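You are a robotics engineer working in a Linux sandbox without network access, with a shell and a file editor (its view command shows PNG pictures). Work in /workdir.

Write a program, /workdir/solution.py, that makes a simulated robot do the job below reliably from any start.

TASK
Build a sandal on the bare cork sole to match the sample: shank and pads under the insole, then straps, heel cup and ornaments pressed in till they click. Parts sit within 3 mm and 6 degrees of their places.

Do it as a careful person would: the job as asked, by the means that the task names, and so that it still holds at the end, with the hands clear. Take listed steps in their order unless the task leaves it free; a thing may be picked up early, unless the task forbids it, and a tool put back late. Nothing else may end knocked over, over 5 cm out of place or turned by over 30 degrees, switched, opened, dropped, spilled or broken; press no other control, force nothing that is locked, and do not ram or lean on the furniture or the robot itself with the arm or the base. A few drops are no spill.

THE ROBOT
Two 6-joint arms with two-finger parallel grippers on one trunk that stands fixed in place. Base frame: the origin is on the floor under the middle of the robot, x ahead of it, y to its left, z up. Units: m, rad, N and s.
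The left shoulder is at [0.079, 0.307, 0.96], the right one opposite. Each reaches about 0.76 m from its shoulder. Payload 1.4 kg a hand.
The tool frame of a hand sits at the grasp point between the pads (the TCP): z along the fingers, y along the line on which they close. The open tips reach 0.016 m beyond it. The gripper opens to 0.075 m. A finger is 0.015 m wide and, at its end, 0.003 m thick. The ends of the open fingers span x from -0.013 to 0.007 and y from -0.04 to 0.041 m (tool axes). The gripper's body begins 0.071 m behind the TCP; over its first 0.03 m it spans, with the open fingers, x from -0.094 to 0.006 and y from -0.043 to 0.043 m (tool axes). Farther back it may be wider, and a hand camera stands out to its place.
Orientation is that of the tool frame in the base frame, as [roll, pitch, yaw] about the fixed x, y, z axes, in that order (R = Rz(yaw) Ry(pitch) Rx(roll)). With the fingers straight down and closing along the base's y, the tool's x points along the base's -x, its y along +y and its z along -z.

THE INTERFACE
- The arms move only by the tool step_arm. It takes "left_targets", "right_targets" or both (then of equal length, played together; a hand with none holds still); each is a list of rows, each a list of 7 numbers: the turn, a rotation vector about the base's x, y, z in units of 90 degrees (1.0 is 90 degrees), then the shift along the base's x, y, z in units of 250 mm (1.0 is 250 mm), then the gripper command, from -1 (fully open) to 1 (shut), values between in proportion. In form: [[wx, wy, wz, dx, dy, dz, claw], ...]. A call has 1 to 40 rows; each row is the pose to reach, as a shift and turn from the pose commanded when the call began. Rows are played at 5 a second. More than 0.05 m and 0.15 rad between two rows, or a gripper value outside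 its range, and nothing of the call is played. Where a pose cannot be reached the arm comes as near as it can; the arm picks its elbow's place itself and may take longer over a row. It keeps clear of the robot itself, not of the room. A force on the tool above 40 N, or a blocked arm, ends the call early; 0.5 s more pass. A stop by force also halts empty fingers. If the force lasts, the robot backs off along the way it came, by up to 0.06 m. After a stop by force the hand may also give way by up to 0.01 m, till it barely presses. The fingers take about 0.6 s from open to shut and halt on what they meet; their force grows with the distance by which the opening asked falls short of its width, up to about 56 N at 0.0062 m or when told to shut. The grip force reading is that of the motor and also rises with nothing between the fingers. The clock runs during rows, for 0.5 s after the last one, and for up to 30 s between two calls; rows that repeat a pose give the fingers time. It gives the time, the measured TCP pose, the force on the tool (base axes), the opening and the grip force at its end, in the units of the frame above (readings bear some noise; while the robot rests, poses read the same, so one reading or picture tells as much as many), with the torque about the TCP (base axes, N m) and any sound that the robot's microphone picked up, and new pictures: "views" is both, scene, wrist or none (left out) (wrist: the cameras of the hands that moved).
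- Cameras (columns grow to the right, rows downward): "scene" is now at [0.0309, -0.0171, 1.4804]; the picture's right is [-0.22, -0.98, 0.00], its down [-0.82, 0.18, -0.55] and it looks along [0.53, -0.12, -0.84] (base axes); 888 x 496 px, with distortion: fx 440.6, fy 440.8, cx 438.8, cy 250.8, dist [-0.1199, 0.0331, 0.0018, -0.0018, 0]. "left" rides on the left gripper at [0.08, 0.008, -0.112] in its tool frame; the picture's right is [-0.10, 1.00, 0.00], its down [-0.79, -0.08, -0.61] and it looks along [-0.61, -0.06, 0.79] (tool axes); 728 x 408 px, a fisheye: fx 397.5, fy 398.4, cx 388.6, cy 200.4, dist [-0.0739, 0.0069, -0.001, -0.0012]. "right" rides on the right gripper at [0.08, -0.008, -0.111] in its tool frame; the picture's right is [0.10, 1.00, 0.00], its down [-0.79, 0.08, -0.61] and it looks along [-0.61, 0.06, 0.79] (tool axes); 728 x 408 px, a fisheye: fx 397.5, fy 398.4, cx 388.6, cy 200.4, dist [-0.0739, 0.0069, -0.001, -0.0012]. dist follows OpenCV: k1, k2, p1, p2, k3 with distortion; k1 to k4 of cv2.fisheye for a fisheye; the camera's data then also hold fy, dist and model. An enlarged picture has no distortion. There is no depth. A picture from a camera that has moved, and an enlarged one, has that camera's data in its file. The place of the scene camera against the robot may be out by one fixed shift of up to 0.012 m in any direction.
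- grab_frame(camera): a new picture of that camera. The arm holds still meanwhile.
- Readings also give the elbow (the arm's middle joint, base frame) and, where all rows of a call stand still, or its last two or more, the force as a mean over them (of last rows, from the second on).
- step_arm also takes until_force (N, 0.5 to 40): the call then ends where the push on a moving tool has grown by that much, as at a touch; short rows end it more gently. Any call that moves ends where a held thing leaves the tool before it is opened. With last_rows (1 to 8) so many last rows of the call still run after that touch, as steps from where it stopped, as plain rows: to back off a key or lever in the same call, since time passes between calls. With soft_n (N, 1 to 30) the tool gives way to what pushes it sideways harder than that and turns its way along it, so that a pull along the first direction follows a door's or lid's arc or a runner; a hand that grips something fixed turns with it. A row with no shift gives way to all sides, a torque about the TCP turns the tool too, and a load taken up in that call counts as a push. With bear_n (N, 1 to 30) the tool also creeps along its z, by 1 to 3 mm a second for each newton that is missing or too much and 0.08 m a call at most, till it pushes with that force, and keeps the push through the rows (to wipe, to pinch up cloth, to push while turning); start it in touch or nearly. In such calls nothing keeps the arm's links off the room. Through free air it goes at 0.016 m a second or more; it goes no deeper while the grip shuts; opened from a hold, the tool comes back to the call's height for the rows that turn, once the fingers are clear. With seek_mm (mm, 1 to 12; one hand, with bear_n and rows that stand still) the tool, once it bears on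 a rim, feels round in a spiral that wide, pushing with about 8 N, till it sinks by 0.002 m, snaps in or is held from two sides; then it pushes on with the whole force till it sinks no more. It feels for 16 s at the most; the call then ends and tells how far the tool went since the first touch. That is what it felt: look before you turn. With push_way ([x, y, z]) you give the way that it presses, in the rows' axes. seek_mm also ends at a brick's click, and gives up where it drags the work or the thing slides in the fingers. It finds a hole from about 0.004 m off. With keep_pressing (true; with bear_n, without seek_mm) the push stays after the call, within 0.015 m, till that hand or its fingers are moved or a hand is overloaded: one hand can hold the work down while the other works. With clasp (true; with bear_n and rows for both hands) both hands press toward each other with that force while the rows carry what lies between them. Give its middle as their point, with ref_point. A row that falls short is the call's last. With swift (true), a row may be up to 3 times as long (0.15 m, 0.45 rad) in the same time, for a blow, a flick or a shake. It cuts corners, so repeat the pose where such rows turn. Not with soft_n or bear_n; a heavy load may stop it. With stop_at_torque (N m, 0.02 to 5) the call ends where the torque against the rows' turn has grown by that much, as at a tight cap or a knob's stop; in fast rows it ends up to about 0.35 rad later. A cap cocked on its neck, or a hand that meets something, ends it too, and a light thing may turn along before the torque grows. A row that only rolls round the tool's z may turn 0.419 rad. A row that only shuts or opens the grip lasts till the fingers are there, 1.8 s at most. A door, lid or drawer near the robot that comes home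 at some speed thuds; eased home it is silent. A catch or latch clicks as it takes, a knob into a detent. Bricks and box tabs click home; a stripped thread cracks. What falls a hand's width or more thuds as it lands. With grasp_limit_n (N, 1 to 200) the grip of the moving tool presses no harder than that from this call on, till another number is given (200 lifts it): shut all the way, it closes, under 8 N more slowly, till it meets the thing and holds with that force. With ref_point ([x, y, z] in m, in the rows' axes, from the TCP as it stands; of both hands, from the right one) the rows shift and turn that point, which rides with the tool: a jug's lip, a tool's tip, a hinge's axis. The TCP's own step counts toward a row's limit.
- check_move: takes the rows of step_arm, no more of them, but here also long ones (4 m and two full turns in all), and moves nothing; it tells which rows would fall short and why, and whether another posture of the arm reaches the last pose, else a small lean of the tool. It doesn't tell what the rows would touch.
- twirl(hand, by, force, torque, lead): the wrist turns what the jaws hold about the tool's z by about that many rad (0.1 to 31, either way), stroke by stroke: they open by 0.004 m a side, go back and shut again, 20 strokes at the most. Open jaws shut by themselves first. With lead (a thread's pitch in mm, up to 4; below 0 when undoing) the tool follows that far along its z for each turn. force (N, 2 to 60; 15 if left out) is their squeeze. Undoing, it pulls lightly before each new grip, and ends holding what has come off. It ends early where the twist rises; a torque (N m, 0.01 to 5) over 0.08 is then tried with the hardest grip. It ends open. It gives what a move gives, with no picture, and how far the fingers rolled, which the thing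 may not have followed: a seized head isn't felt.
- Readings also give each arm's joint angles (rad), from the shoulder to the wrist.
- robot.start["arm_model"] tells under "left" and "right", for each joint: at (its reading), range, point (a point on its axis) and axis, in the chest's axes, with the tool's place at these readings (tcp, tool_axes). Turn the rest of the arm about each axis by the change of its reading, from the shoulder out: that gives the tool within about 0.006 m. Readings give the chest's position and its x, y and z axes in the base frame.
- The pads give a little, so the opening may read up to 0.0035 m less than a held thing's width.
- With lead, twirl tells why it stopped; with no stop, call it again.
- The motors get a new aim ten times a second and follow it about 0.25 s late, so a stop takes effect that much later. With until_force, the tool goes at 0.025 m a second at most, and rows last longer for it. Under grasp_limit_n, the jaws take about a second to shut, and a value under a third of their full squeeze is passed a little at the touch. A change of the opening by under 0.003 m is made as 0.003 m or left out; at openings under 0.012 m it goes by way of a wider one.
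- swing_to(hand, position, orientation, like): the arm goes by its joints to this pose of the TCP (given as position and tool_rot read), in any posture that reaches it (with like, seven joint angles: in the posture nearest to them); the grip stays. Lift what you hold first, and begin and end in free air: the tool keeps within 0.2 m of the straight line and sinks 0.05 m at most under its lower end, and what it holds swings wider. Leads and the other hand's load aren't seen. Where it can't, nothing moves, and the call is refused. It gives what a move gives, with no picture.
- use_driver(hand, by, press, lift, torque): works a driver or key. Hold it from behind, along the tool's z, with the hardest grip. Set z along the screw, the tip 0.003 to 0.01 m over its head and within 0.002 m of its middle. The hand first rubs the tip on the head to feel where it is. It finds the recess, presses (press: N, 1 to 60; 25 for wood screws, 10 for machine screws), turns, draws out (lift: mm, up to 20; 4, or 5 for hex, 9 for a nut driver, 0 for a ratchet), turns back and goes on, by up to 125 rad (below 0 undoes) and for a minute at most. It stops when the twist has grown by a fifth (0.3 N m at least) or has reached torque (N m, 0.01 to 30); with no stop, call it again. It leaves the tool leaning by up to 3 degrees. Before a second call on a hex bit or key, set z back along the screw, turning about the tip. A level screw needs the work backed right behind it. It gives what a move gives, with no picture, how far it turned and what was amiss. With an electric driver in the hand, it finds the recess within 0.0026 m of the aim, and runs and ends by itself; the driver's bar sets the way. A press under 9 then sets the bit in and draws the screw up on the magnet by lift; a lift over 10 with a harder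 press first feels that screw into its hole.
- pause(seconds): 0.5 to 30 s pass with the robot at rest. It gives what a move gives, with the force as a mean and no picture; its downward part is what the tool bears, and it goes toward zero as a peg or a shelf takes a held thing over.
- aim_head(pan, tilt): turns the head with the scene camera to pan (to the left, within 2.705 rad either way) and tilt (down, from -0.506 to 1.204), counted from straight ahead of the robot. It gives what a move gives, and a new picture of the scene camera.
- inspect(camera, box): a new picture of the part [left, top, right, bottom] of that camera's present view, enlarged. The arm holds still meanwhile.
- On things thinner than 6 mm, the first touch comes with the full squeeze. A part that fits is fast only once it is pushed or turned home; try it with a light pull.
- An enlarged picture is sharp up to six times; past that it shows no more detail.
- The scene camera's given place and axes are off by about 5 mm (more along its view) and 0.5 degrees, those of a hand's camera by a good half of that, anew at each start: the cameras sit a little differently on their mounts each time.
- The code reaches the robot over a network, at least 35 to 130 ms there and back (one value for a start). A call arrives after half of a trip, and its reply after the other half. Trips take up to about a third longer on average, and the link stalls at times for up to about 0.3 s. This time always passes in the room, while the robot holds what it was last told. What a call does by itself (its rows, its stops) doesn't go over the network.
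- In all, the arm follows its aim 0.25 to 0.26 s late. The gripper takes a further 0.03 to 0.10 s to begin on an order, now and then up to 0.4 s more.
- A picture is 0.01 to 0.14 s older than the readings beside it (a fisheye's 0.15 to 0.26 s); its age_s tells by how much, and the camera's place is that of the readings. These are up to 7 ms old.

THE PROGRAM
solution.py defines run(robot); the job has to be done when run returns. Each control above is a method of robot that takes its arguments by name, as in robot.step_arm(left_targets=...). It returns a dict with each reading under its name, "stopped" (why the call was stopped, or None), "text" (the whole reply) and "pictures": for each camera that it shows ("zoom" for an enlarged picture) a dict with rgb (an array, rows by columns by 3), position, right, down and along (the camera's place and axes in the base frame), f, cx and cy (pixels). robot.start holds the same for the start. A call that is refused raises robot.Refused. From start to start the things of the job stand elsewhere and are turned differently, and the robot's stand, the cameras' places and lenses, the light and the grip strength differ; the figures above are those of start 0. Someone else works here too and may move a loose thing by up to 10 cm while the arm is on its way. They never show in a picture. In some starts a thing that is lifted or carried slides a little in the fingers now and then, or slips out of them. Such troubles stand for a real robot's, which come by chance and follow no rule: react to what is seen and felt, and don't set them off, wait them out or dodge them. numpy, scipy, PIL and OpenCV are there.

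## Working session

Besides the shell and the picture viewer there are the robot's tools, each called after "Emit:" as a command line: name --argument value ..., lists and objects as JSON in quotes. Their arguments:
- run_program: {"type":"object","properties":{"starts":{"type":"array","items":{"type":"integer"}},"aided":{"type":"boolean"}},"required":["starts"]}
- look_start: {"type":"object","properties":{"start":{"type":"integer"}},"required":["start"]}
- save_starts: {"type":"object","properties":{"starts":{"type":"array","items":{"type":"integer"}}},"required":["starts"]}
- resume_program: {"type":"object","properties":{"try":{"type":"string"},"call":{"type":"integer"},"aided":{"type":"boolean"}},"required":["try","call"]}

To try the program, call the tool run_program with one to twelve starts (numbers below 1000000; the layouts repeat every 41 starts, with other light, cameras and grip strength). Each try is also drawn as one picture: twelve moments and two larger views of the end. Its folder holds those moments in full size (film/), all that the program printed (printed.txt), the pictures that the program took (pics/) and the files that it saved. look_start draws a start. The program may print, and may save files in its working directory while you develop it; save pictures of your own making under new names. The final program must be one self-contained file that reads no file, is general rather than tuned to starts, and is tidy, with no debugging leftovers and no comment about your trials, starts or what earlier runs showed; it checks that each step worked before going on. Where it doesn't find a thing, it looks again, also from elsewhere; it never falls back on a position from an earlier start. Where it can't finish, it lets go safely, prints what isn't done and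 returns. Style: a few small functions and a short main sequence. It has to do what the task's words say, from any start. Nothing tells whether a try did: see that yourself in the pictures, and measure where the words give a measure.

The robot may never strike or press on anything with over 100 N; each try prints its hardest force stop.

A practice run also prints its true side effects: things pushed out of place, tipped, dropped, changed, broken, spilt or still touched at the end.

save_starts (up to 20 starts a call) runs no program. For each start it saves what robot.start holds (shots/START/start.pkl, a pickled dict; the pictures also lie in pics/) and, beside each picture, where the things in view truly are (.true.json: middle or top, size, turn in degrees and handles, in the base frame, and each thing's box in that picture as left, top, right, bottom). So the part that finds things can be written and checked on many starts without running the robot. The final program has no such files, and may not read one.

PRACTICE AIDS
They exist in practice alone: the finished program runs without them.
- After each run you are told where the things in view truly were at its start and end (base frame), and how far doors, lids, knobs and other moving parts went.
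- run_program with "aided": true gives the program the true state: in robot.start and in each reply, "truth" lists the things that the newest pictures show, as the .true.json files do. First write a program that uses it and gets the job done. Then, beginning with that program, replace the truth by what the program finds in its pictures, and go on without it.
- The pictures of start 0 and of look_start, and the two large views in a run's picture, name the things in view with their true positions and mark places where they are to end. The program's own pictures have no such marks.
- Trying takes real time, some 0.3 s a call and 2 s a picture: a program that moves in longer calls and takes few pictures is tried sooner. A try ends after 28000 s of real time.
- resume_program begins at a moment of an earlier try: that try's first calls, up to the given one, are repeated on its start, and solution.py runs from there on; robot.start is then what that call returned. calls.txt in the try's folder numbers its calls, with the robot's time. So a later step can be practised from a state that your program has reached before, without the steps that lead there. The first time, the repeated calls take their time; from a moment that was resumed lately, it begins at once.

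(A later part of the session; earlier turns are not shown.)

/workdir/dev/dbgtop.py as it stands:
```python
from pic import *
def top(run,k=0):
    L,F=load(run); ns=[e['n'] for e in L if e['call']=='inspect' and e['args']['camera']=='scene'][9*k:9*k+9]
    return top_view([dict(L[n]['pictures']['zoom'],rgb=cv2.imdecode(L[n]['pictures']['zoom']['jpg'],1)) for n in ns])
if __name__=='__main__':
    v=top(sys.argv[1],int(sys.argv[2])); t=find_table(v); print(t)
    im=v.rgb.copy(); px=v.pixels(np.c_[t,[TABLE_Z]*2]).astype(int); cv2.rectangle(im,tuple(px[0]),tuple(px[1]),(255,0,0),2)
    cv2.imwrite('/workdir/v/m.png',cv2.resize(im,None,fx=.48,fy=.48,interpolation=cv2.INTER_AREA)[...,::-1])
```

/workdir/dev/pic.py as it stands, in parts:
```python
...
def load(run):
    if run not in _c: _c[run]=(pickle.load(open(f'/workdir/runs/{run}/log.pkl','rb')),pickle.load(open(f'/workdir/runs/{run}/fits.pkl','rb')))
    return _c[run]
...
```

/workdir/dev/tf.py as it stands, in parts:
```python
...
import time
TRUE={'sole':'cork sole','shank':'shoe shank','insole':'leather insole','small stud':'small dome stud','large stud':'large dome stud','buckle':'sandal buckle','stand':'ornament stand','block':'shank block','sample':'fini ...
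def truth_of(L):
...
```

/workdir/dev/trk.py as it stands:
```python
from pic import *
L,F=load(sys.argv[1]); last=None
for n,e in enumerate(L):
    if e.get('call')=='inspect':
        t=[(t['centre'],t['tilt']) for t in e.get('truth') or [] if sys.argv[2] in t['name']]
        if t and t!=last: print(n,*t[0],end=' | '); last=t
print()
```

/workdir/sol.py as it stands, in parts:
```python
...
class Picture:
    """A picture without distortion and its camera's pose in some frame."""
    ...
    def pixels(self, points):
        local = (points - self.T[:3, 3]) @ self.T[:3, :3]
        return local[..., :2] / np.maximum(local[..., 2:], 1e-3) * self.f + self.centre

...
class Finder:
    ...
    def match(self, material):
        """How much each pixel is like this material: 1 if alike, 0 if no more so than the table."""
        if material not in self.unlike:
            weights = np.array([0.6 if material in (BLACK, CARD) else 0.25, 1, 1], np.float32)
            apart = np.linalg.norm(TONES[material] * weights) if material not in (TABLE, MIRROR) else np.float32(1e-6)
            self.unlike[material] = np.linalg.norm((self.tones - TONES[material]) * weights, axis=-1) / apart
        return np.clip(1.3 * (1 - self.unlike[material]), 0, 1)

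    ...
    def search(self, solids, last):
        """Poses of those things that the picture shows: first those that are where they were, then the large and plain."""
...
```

```bash
cd /workdir; cat dev/lean.py; python3 dev/lean.py 084 | cut -c1-260 | head -40; grep -h "END" runs/084_*/trace.txt | awk '{$1="";print}' | cut -c1-80 | sort | head -100 | python3 -c "
import sys,re,collections
d=collections.defaultdict(list)
for l in sys.stdin:
    m=re.match(r' END (.*) TRUE \[(.*)\] yaw (\S+) tilt (\S+)',l)
    if m: d[m[1]].append([float(x) for x in m[2].split()]+[float(m[3]),float(m[4])])
import numpy as np
for k,v in d.items(): v=np.array(v); print(k,len(v),'xy max',np.hypot(v[:,0],v[:,1]).max().round(1),'z',v[:,2].min(),v[:,2].max(),'yaw',abs(v[:,3]).max(),'tilt',v[:,4].max())"
```

```text
import sys,glob,pickle
std=set("stopped text time_s truth pictures call args n wall heard".split())
for d in sorted(sum((glob.glob(f'/workdir/runs/{p}*') for p in sys.argv[1:]),[])):
    try: L=pickle.load(open(d+'/log.pkl','rb'))
    except Exception: continue
    out=[]
    for e in L[1:]:
        for k in e:
            if k in std or k.startswith(('left_','right_','chest','head pan')) or 'joints allow' in k or 'times; it' in k: continue
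            out.append(f"{e['n']}: {k}: {str(e[k])[:70]}")
        if e.get('stopped'): out.append(f"{e['n']}: STOP {e['stopped'][:60]}")
        if e.get('heard') and e['heard']!='snap': out.append(f"{e['n']}: HEARD {e['heard']}")
    print('==',d.split('/')[-1],len(out)); [print('  ',o) for o in out[:7]]
== 084_start131 0
== 084_start132 43
   416: stopped in row 5 (left hand): the held thing left the tool; the commanded pose is now the measured o
   416: STOP stopped in row 5 (left hand): the held thing left the tool; 
   500: stops so far: 1
   500: stopped in row 5 (right hand): the arm was blocked (hand on something outside); the commanded pose is
   500: STOP stopped in row 5 (right hand): the arm was blocked (hand on 
   501: stops so far: 1
   502: stops so far: 2
== 084_start133 0
== 084_start134 0
== 084_start135 0
== 084_start136 1
   233: right hand out of reach, approached as far as the arm can: row 2 (row 2: the arm would meet the robot's body; short by 0.006 m an
== 084_start137 0
== 084_start138 3
   105: stopped in row 5 (left hand): the held thing left the tool; the commanded pose is now the measured o
   105: STOP stopped in row 5 (left hand): the held thing left the tool; 
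   324: left hand out of reach, approached as far as the arm can: row 13 (row 13: the arm would meet the robot's body; short by 0.004 m 
buckle 8 xy max 1.2 z 1.1 1.1 yaw 1.0 tilt 0.0
forefoot pad 8 xy max 1.8 z -0.6 -0.6 yaw 2.0 tilt 0.0
heel cup 8 xy max 0.9 z -0.1 -0.1 yaw 1.0 tilt 0.0
heel pad 8 xy max 1.5 z -0.6 -0.6 yaw 70.0 tilt 0.0
insole 8 xy max 1.4 z -0.1 -0.1 yaw 1.0 tilt 0.0
instep strap 8 xy max 0.8 z -0.2 -0.2 yaw 1.0 tilt 0.0
large stud 8 xy max 0.8 z 0.4 0.4 yaw 83.0 tilt 0.0
shank 8 xy max 1.5 z -0.1 -0.1 yaw 1.0 tilt 0.0
small stud 8 xy max 1.4 z 0.4 0.4 yaw 83.0 tilt 0.0
toe strap 8 xy max 1.4 z -0.2 -0.2 yaw 1.0 tilt 0.0
wide strap 8 xy max 1.2 z -0.1 -0.1 yaw 1.0 tilt 0.0
```

```bash
cd /workdir; cat src/85_fit.py
```

```text
# ---------------------------------------------------------------- fitting the parts

DEPTHS = {**dict.fromkeys(SEATS, TAB), **{name: pocket[3] for name, pocket in POCKETS.items()}, "insole": TOP - FLOOR, **PINS}
SEARCH = [(0, 0), (0, 0), (1.3, 0), (-1.3, 0), (0, 0), (2.6, 0), (-2.6, 0), (0, 1.2), (0, -1.2), (0, 0), (3.9, 0), (-3.9, 0)]
RANGE_DOUBTS = {"insole": 0.0007, "shank": 0.002}
FORCES = (12, 19, 24, 28, 32, 35)
SHOULDER, WRIST_JOINTS = np.array([0, 1, 0, 0, 0, 0]), np.array([0, 0, 0, 1, 1, 1])


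def look_at_seat(bench, hand, name):
    T = bench.poses["sole"] @ SEATS[name]
    around = np.array(list(itertools.product((-0.05, 0.05), (-0.05, 0.05), (0.005,))))
    return hand.look(np.r_[apply(T, np.r_[around, few(SOLIDS[name].points)]), hand.tool[None, :3, 3]])


def sight_seat(bench, hand, picture, name):
    """Measures the sole in a picture, unless the held part hides it, and gives the pose in which the part belongs."""
    T, solid, others = bench.poses["sole"], bench.solid("sole"), bench.in_view(hand, "sole")
    prior = belief(T, T @ SEATS[name], [0.004, 0.004, 0.002, 0.01, 0.01, 0.02])
    fit = best_fit((Fit([(picture, others)], solid, T, prior, reaches(picture, T @ SEATS[name], first),
                        swung(picture, solid, T, reach, others[-2:]), 1500)
                    for reach, first in ((0.01, 4), (0.003, 8), (0.02, 4))), 0.8)
    trace("sole", hand, picture, solid, fit, T, others)
    if fit.quality > 0.45:
        bench.poses["sole"] = fit.T
    elif fit.seen > 60:
        bench.strayed.add("sole")
        raise Trouble("the sole is not where it was")
    if name not in CARRIERS:
        return bench.poses["sole"] @ SEATS[name]
    T, solid = bench.poses["sole"] @ SEATS[CARRIERS[name]], CLOSE_UP[CARRIERS[name]]
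    others.append((sandal(tuple(part for part in bench.built if part != CARRIERS[name])), bench.poses["sole"]))
    fit = Fit([(picture, others)], solid, T, [0.0004] * 3 + [0.015, 0.005, 0.01], reaches(picture, T, 2))
    trace("carrier", hand, picture, solid, fit, T, others)
    return fit.T @ inv(SEATS[CARRIERS[name]]) @ SEATS[name]


def sight_held(bench, hand):
    """Measures the held part and its seat in one picture."""
    picture = look_at_seat(bench, hand, hand.held)
    check_hold(bench, hand, picture)
    return sight_seat(bench, hand, picture, hand.held)


def span_of(name):
    return 0 if name in ROUND else 0.007 if name == "buckle" else 0.8 * SOLIDS[name].high[:2].max()


def miss_of(name, off):
    """The farthest sideways shift of a part's mating points, for this gap between two poses."""
    return np.hypot(*off[:2]) + span_of(name) * abs(off[5])


def mouth_of(hand, seat_pose):
    """The pose at which the held part, or else the fingertips, come down on the rim of its place."""
    below = max(0, -apply(inv(hand.hold), tips(hand.width))[:, 2].min())
    return raised(seat_pose, DEPTHS[hand.held] * MM + below)


def line_up(bench, hand, twin, aside):
    """Aims the held part with the wrist, so that the shoulder alone will lower it into its place.
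    Gives the pose at the mouth of that, and the turn of the joints for each metre of rise."""
    name = hand.held
    for tries in range(12):
        mouth = shift(aside) @ mouth_of(hand, sight_held(bench, hand) @ twin)
        joints, T = hand.joints, hand.tool @ hand.hold
        J, off = hand.jacobian(joints, T[:3, 3]), gap(mouth, T)
        weights = np.array([1, 1, 1, 0.01, 0.01, span_of(name) + 0.005])
        step = np.linalg.lstsq(J * (SHOULDER + WRIST_JOINTS) * weights[:, None], off * weights, rcond=None)[0]
        tilt, miss = np.hypot(*(off - J @ step)[3:5]), miss_of(name, off - J[:, 1] * off[2] / J[2, 1])
        trace("aim", off * [1e3, 1e3, 1e3, 57, 57, 57], f"miss {miss * 1e3:.1f} tilt {tilt * 57:.1f}")
        ready = -off[2] < 8 * MM and tilt * (span_of(name) + 0.03) < (1.2 + 0.15 * tries) * MM
        if ready and miss < (0.6 + 0.1 * tries) * MM:
            return mouth, SHOULDER / J[2, 1]
        if ready and -step[1] * J[2, 1] > 1.5 * MM and -off[2] > 1 * MM:
            hand.go(joints + step * WRIST_JOINTS)
        else:
            hand.go(hand.inverse(mouth @ inv(hand.hold))[0] + SHOULDER * 4.5 * MM / J[2, 1], pace=0.01)
    raise Trouble(f"the {name} cannot be lined up")


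def set_in(bench, hand, twin):
    """Lowers the held part into the mouth of its place. While it lands beside that, tries along and across the line of sight."""
    name = hand.held
    bench.travel(hand, hand.inverse(raised(mouth_of(hand, bench.poses["sole"] @ SEATS[name] @ twin), 0.012) @ inv(hand.hold))[0])
    sight, higher, drift = unit((hand.tool @ hand.hold - hand.tool @ hand.mount)[:3, 3] * [1, 1, 0]), 0, 0
    for tries, (along, across) in enumerate(SEARCH):
        aside = (along * sight + across * np.cross(UP, sight)) * MM * (name not in INLAYS)
        mouth, rise = line_up(bench, hand, twin, aside - drift + higher * UP)
        level_with = hand.joints + rise * gap(mouth, hand.tool @ hand.hold)[2]
        hand.go(level_with - 3.5 * MM * rise, pace=0.002, free=False)
        if name not in INLAYS:
            trace("landed", gap(hand.tool @ hand.hold, mouth) * [1e3, 1e3, 1e3, 57, 57, 57])
            hand.push(raised(mouth, -0.002) @ inv(hand.hold), mouth[:3, 3], -5 * UP)
        mouth = mouth_of(hand, sight_seat(bench, hand, look_at_seat(bench, hand, name), name) @ twin)
        off = gap(mouth, hand.tool @ hand.hold)
        trace("down", -off * [1e3, 1e3, 1e3, 57, 57, 57])
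        if off[2] > (3 if name in STUDS else min(1.6, 0.35 * DEPTHS[name])) * MM or name in INLAYS and miss_of(name, off) < (0.9 + 0.1 * tries) * MM:
            return mouth
        higher = np.clip(-off[2] - 0.5 * MM, 0, 4 * MM)
        drift = drift - np.clip(off[:3] + aside, -1.5 * MM, 1.5 * MM) * [1, 1, 0] / min(tries + 3, 5)
        hand.push(hand.tool, mouth[:3, 3], 0 * UP, 1)
        hand.go(level_with + (4.5 * MM + higher) * rise, pace=0.004)
    raise Trouble(f"the {name} does not go in")


def bear_down(hand, tool, point, forces):
    """Presses on a point, harder and harder until there is a click or the fingers slide off."""
    before = len(hand.rig.clicks)
    for force in forces:
        hand.push(tool, point, -force * UP, 3)
        trace("pressed", force, gap(hand.tool, tool) * [1e3, 1e3, 1e3, 57, 57, 57], hand.reading("ft_force"), sum(hand.rig.clicks[before:]))
        if hand.rig.clicked(before) or np.linalg.norm(gap(hand.tool, tool)[:3]) > (5 + 0.4 * force) * MM:
            break
    hand.push(tool, point, -2 * UP, 3)


def tipped(name, T):
    """Poses of an inlay that has caught on one side of its hollow."""
    rise = DEPTHS[name] * MM / 2
    for way, by in itertools.product(T[:3, :3].T[0] @ turn(2, np.arange(8) * np.pi / 4), (0.002, 0.008)):
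        slope = 3 * rise / np.ptp(apply(T, SOLIDS[name].points) @ way)
        yield nudged(T, np.r_[by * way + rise * UP, slope * np.cross(way, UP)])


def corky(picture, things):
    """Whether the top of the first of these things looks more like the cork of the second than like itself."""
    pixels = np.mgrid[:picture.size[0]:8, :picture.size[1]:8].reshape(2, -1).T
    depths, faces = zip(*(solid.hit(inv(picture.T) @ T, (pixels - picture.centre) / picture.f) for solid, T in things))
    tones, casts = picture.read(pixels[None], 1.5)[0], []
    for k, (solid, _) in enumerate(things[:2]):
        shown = (np.argmin(depths, 0) == k) & (faces[k] >= 0) & (solid.normal[faces[k], 2] > 0.9)
        if shown.sum() < 10:
            return False
        casts.append(np.median((tones - TONES[solid.material[faces[k]]])[shown], 0))
    way = (TONES[CORK] - TONES[things[0][0].material[0]]) * [0, 1, 1]
    return (casts[0] - casts[1]) @ way > 0.7 * way @ way


def sight_part(bench, hand, name, guess, twin, favour):
    """Measures a part that was left in its place, with some favour for its being seated: gives its pose and its seat.
    Its range from the camera is in some doubt."""
    guess, picture = inv(bench.poses["sole"]) @ guess, look_at_seat(bench, hand, name)
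    bench.poses[name] = bench.poses["sole"] @ SEATS[name]
    seat_pose, solid, others = sight_seat(bench, hand, picture, name) @ twin, SOLIDS[name], bench.in_view(hand, name)

    def fitted(T, spread):
        prior = belief(T, T, spread * np.r_[1, 1, 1, 1 / solid.high[[1, 0]], 1 / solid.radius])
        return Fit([(picture, others)], solid, T, prior, reaches(picture, T, 2.5))

    fit = fitted(seat_pose, 0.0005)
    if fit.quality < (0.95 if name == "shank" else 0.85):
        guesses = [seat_pose, bench.poses["sole"] @ guess, *(tipped(name, seat_pose) if name in INLAYS else ())]
        trace("home", fit.quality)
        fit = max(fit, *(fitted(T, 0.002) for T in guesses), key=lambda f: f.quality + favour * (f is fit))
    trace("part " + name, hand, picture, solid, fit, seat_pose, others)
    things = [(solid, raised(fit.T, 0.001)), (bench.solid("sole"), bench.poses["sole"]), others[-1]]
    if doubtful(name, fit, 0.5) or name in POCKETS and corky(picture, things):
        raise Trouble(f"the {name} is not at its place")
    ray, doubt = unit(fit.T[:3, 3] - picture.T[:3, 3]), RANGE_DOUBTS.get(name, 0.005)
    bench.poses[name] = shift(ray * np.clip((seat_pose - fit.T)[:3, 3] @ ray, -doubt, doubt)) @ fit.T
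    return bench.poses[name], seat_pose


def fingertip_at(bench, hand, name, point, edge):
    """The best pose of the closed hand for pressing down on a point, so many mm toward the lower edge of its end."""
    turns = [turn(2, yaw) @ turn(1, np.pi + lean) for yaw in np.radians(range(0, 360, 15)) for lean in np.radians(range(-45, 46, 5))]
    tools = np.array([pose(R, point - R @ [-edge * MM * np.clip(5 * R[2, 0], -1, 1), 0, 17.2 * MM]) for R in turns])
    costs = posture_costs(hand, bench.room(name), raised(tools, 0.012), 0) + 2 * np.abs(tools[:, 2, 0])
    costs += 0.5 * np.abs(hand.inverse(tools)[0] - hand.joints).max(1)
    if np.isinf(costs.min()):
        raise Trouble("there is no room for a fingertip")
    return tools[costs.argmin()]


def press_home(bench, hand, name):
    """Presses on the top of a part with the closed fingertips."""
    point = top_of(name, bench.poses["sole"] @ SEATS[name])
    tool, hand.opening = shift(-point) @ fingertip_at(bench, hand, name, point, 4.5), 0
    bench.travel(hand, hand.inverse(shift(point + 0.014 * UP) @ tool)[0])
    point = top_of(name, sight_seat(bench, hand, look_at_seat(bench, hand, name), name))
    tool = shift(point) @ tool
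    hand.reach(raised(tool, 0.006))
    trace("over", gap(hand.tool, tool) * 1e3, tool[2, :3])
    hand.reach(raised(tool, -0.002), free=False)
    bear_down(hand, tool, point, FORCES)
    hand.reach(raised(tool, 0.01), raised(tool, 0.025))


def stroke(bench, hand, name, T, seat_pose, hardest):
    """Presses on an inlay with the closed fingertips, where it lies farthest from its place, and draws it toward that."""
    high, off = SOLIDS[name].high, gap(seat_pose, T) * [1, 1, 1, 1, 1, name not in ROUND]
    spots = np.outer((0, -0.65, 0.65), high * (unit(T[2, :3] * [1, 1, 0]) if name in PADS else (0, 1, 0))) @ T[:3, :3].T
    ways = off[:3] + np.cross(off[3:], spots) + 0.01 * T[:3, 2] * [1, 1, 0]
    best = np.argmax(np.linalg.norm(ways * [1, 1, name in PADS], axis=1) * (1.15, 1, 1))
    top, way = top_of(name, T) + spots[best], ways[best] * [1, 1, 0] * (2.5 if name == "shank" else 1)
    back, tool = hand.joints, fingertip_at(bench, hand, name, top, 7.7)
    hand.grip(0)
    hand.reach(raised(tool, 0.02), raised(tool, 0.006))
    hand.reach(raised(tool, -0.003), free=False)
    hand.push(hand.tool, top, -7 * UP)
    start = hand.tool
    for drag in np.arange(1, hardest + 0.1, 0.5):
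        hand.push(shift(way) @ start, top, drag * unit(way) - 7 * UP, 1)
        trace("stroke", round(drag, 1), best, way * 1e3, (hand.tool - start)[:3, 3] * 1e3, hand.reading("ft_force"))
        if (hand.tool - start)[:3, 3] @ unit(way) > np.linalg.norm(way) + (1.5 + 0.6 * drag) * MM:
            break
    hand.push(hand.tool, top, -9 * UP)
    hand.push(hand.tool, top, 0 * UP, 1)
    hand.go(hand.inverse(raised(hand.tool, 0.012))[0], back, pace=0.02)


def coax(bench, hand, name, T, twin, slack=0.0):
    """Strokes an inlay that was left at T until it lies down in its hollow."""
    for tries in range(9):
        if tries:
            stroke(bench, hand, name, T, seat_pose, min(4.5 + tries, 9))
        T, seat_pose = sight_part(bench, hand, name, T, twin, 0.03 if name == "shank" else 0.08 + 0.03 * tries * (name in ROUND))
        trace("unseated", unseated(name, T, seat_pose) * 1e3)
        if unseated(name, T, seat_pose) < (1.8 + 0.1 * tries * (name != "shank")) * MM + slack:
            return
    raise Trouble(f"the {name} does not sit right")


def press_held(hand, mouth):
    """Presses a strap or the heel cup home with the grip that holds it. A cup that jams is let settle and gripped anew."""
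    name, before, cup = hand.held, len(hand.rig.clicks), hand.held == "heel cup"
    tool, middle = raised(mouth, -DEPTHS[name] * MM) @ inv(hand.hold), mouth @ seat(0, CUP_MIDDLE * cup, 0)
    for tries in range(3 if cup else 1):
        if tries:
            hand.grip(hand.grasp.opening)
            hand.reach(raised(tool, 0.003))
        hand.grip(0, grasp_limit_n=45 if cup else 30)
        bear_down(hand, tool, middle[:3, 3], FORCES[:5])
        if hand.rig.clicked(before):
            break


def fit_in(bench, hand, twin):
    """Puts the held part into its place, and sees that it sits there and, unless it is an inlay, has clicked."""
    name, before = hand.held, len(bench.rig.clicks)
    mouth = set_in(bench, hand, twin)
    if name in INLAYS:
        return coax(bench, hand, name, let_go(hand), twin)
    if name in UPPERS and not bench.rig.clicked(before):
        press_held(hand, mouth)
    T = bench.poses[name] = let_go(hand)
    for tries in range(0 if name == "heel cup" else 4):
        if not bench.rig.clicked(before):
            T, seat_pose = sight_part(bench, hand, name, T, twin, 0.08 + 0.03 * tries * (name in ROUND))
            trace("unseated", unseated(name, T, seat_pose) * 1e3)
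            if unseated(name, T, seat_pose) > 0.008:
                break
            press_home(bench, hand, name)
    if not bench.rig.clicked(before):
        raise Trouble(f"the {name} does not sit right")


def install(bench, name):
    """Takes a part to its place, by way of the table if it has to be turned or handed over."""
    plan = Plan(bench.hands, name, bench.poses[name], bench.poses["sole"] @ SEATS[name], bench.room(name))
    for _ in range(5):
        hand = pick(bench, name, plan)
        goal, seated = plan.goal(hand, hand.grasp, inv(hand.hold))
        if seated:
            return fit_in(bench, hand, inv(plan.seats[0]) @ goal)
        put_down(bench, hand, goal)
    raise Trouble(f"the {name} cannot be brought to its place")
```

```bash
cd /workdir; ls v/top_*.pkl | wc -l; cat > dev/samples.py <<'EOF'
from dbgtop import *
import os,re
seen={}
for f in sorted(glob.glob('/workdir/v/top_*.pkl'),reverse=True):
    s=int(re.search(r'start(\d+)',f)[1])%41
    seen.setdefault(s,f)
tiles=[]
for s,f in sorted(seen.items()):
    d,jpg,tr=pickle.load(open(f,'rb')); v=Picture.__new__(Picture); v.__dict__.update(d); v.blurs={}; v.rgb=cv2.imdecode(jpg,1)
    k=tr.get('finished sandal')
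    if not k: print('no',s); continue
    c=v.pixels(np.array([k['centre']]))[0]
    M=cv2.getRotationMatrix2D(tuple(map(float,c)),-(k['yaw']-180),0.5); M[:,2]+=np.array([125,65])-c
    im=cv2.warpAffine(v.rgb,M,(250,130),flags=cv2.INTER_AREA)[...,::-1].copy()
    cv2.putText(im,str(s),(2,12),0,0.45,(0,0,255)); tiles.append(im)
print(sorted(seen))
while len(tiles)%5: tiles.append(0*tiles[0])
cv2.imwrite('/workdir/v/m.png',np.vstack([np.hstack(tiles[i:i+5]) for i in range(0,len(tiles),5)]))
EOF
cd dev; timeout 500 python3 tsurvey.py 084 081; python3 samples.py
```

```text
34
084_start134 ['-large stud']
081_start124 ['!heel pad@[0.375 0.875]', '-large stud']
16 runsTraceback (most recent call last):
  File "/workdir/dev/samples.py", line 5, in <module>
    s=int(re.search(r'start(\d+)',f)[1])%41
          ~~~~~~~~~~~~~~~~~~~~~~~~~~^^^
TypeError: 'NoneType' object is not subscriptable
```

View /workdir/v/m.png

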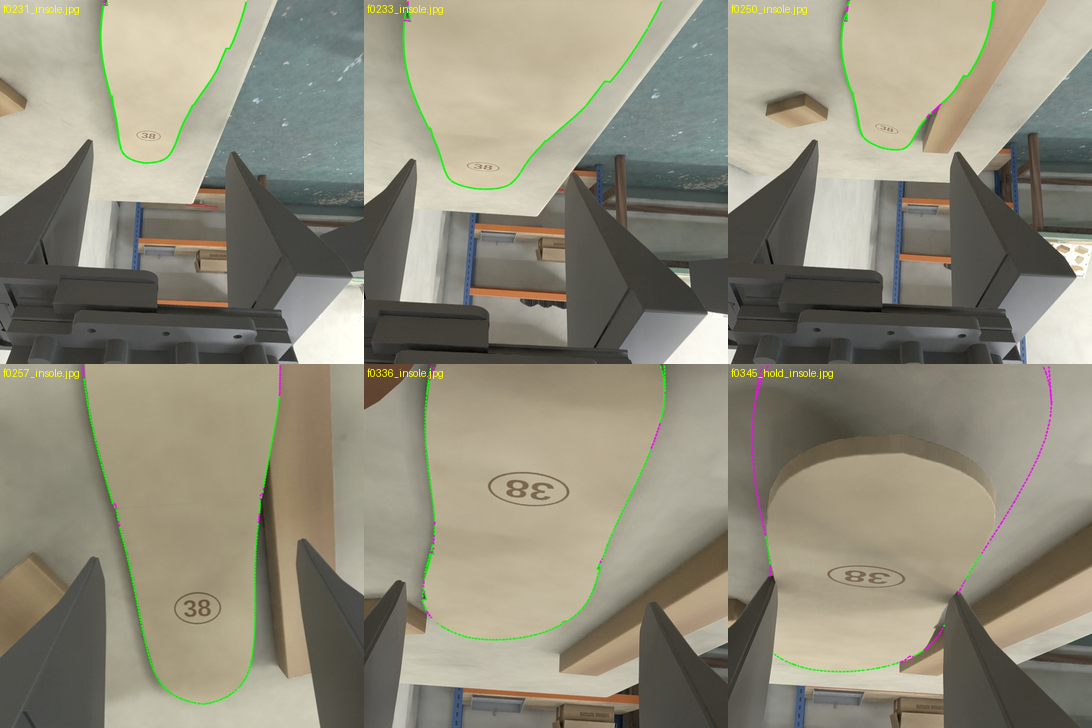

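```bash
cd /workdir/dev; sed -i "s#v/top_\*.pkl#v/top_*start*.pkl#" samples.py; timeout 550 python3 tsurvey.py 080 078; python3 samples.py; cd ..; python3 dev/trk.py 081_start124 "heel pad" | cut -c1-300; head -16 runs/081_start124/trace.txt | cut -c1-400 | tail -4
```

```text
080_start109 ['-large stud']
078_start140 ['-heel pad']
078_start82 ['!sample@[0.33  0.586]', '!shank@[0.208 0.912]', '!heel pad@[0.322 0.982]', '!forefoot pad@[0.131 0.997]', '!buckle@[0.292 0.195]', '!large stud@[0.234 0.285]']
16 runs
[0, 1, 2, 3, 4, 5, 6, 7, 8, 9, 10, 11, 12, 13, 14, 15, 16, 17, 18, 19, 20, 21, 22, 23, 24, 25, 26, 27, 28, 29]
7 [0.648, 0.252, 0.744] 0 | 136 [0.649, 0.252, 0.771] 0 | 138 [0.465, 0.046, 0.786] 0 | 140 [0.469, 0.05, 0.778] 0 | 142 [0.469, 0.048, 0.778] 0 | 144 [0.469, 0.048, 0.775] 0 | 148 [0.47, 0.048, 0.766] 0 | 493 [0.47, 0.049, 0.766] 0 | 506 [0.469, 0.049, 0.766] 0 | 
[61] sole [ 3.8 -0.7  0. ] sample [-4.2 -0.  -0.6] insole [ -0.4  -1.1 -14. ] forefo [-4.4 -2.8  0.5] shank [-7.2 -3.6  0. ] block [-7.2 -3.6  0. ] buckle [-4.9  5.8  0.3] heel p [-11.3  -4.9   0.5] stand [-0.8  3.9  0. ] toe st [-2.   0.2 -0. ] wide s [ 1.5  1.5 -0. ] instep [-3.5  6.  -0. ] heel c [-4.1  1.9  1.3] small  [-0.7  2.1  0.2]
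[61] CHECKPOINT calibrated t 129.1 wall 178
[64] buckle r q 0.74 n 382 [ 8.6 -8.6 -4.3  0.1  0.4  2.3]
[64] stand r q 0.91 n 465 [ 2.  -5.9 -0.3 -0.3  0.3 -0.9]
```

View /workdir/v/m.png

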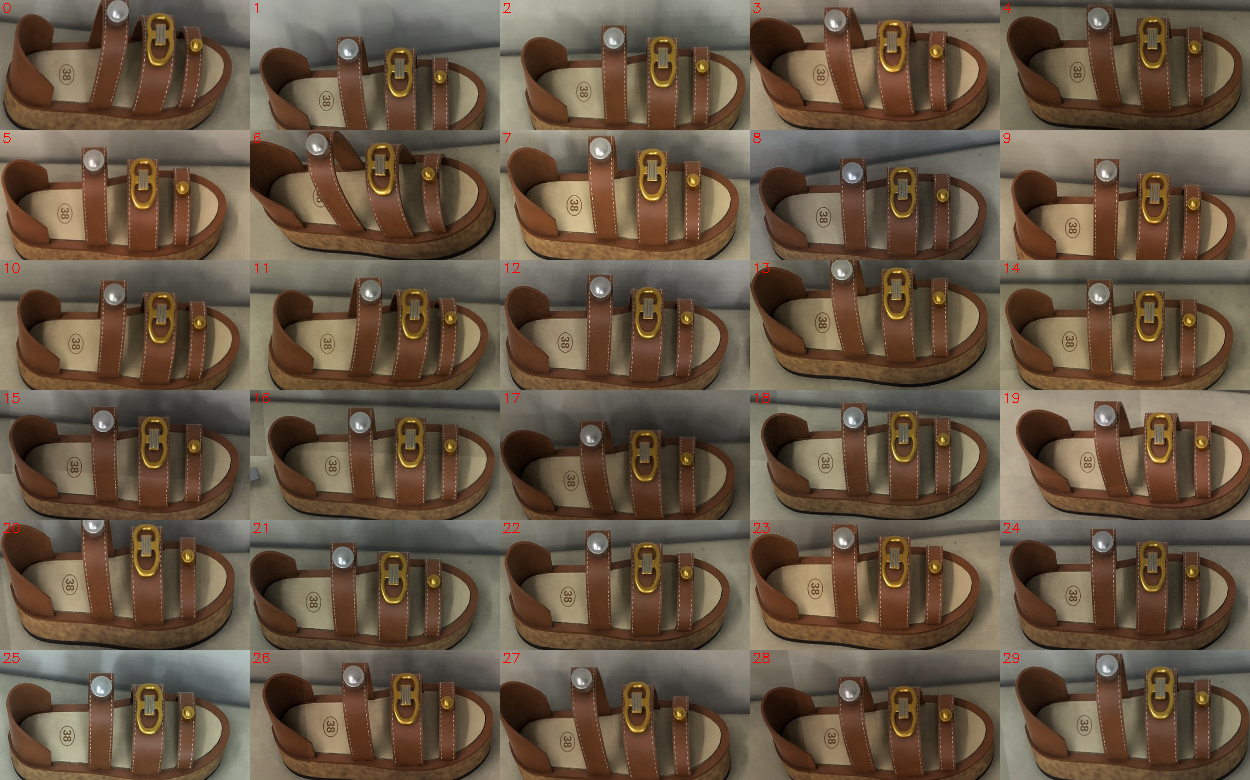

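```bash
cd /workdir; grep -n "insole" runs/081_start124/trace.txt | cut -c1-150 | sed -n 2,16p; python3 dev/trk.py 081_start124 "insole rest" | cut -c1-300;  grep -h "^\[[0-9]*\] sole \[" runs/08[014]*/trace.txt runs/07[5-8]*/trace.txt | python3 -c "
import sys,re,collections,numpy as np
d=collections.defaultdict(list)
for l in sys.stdin:
    for n,v in re.findall(r'([a-z ]+?) \[([^\]]*)\]',l.split('] ',1)[1]): d[n.strip()].append([float(x) for x in v.split()])
for k,v in d.items(): v=np.array(v); print(k,len(v),'xy',np.percentile(np.hypot(v[:,0],v[:,1]),[50,90,100]).round(1),'z',v[:,2].min(),v[:,2].max(),(abs(v[:,2])>4).sum())"
```

```text
131:[205] insole l q 0.98 n 474 [-0.5  3.5 13.   0.   0.4 -0.1]
132:[207] insole l q 0.91 n 469 [-0.4 -2.  -0.5  0.2 -0.1  0.1]
133:[210] felt insole [-0.3  0.6 -1.1] [-1.6, -0.9, 4.0]
136:[215] gripped insole 63.2 64.49660418069843 17.9
137:[217] hold insole l q 0.87 n 677 [-0.5 -0.7  0.9  0.2  0.5 -0.2]
138:[219] hold insole l q 0.90 n 668 [ 0.4  0.7 -0.   0.4 -0.3  1.9]
141:[221] hold insole l q 0.90 n 670 [ 0.  -0.  -0.   0.  -0.2  0. ]
144:[223] hold insole l q 0.91 n 669 [ 0.   0.1 -0.  -0.   0.1  0. ]
147:[225] hold insole l q 0.89 n 669 [-0.  -0.1  0.   0.  -0.1  0. ]
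150:[227] hold insole l q 0.91 n 670 [ 0.  -0.1 -0.   0.   0.  -0. ]
155:[232] hold insole l q 0.90 n 670 [0. 0. 0. 0. 0. 0.]
158:[234] hold insole l q 0.90 n 671 [-0.  -0.   0.   0.  -0.1 -0. ]
161:[236] hold insole l q 0.90 n 670 [ 0.  -0.1  0.   0.   0.   0. ]
164:[238] hold insole l q 0.91 n 673 [ 0.  -0.  -0.   0.   0.1 -0. ]
167:[240] hold insole l q 0.90 n 671 [ 0.   0.1 -0.  -0.  -0.   0. ]
7 [0.344, 0.204, 0.747] 0 | 456 [0.349, 0.209, 0.747] 0 | 
sole 47 xy [2.9 4.5 5.3] z 0.0 0.0 0
sample 47 xy [ 3.6  5.8 17.8] z -0.6 -0.6 0
insole 47 xy [2.6 4.5 9.3] z -14.0 0.0 2
heel p 45 xy [ 5.5 11.8 20.9] z 0.5 0.5 0
forefo 47 xy [ 4.5  7.7 16.1] z 0.5 0.5 0
buckle 46 xy [ 4.7 11.  22.2] z 0.3 0.3 0
shank 47 xy [  5.2  11.  482.9] z 0.0 0.0 0
block 47 xy [  5.4  15.7 482.9] z 0.0 0.0 0
stand 47 xy [ 4.1  8.1 17.6] z 0.0 0.0 0
toe st 47 xy [ 3.2  6.5 13.5] z -0.0 -0.0 0
heel c 47 xy [ 4.1  6.8 11.5] z 1.3 1.3 0
instep 47 xy [ 3.9  8.7 13.4] z -0.0 -0.0 0
wide s 47 xy [ 3.5  8.5 12. ] z -0.4 -0.0 0
large 42 xy [ 3.2  6.9 18.1] z 0.2 0.2 0
small 47 xy [ 3.3  8.6 12. ] z 0.2 0.2 0
```

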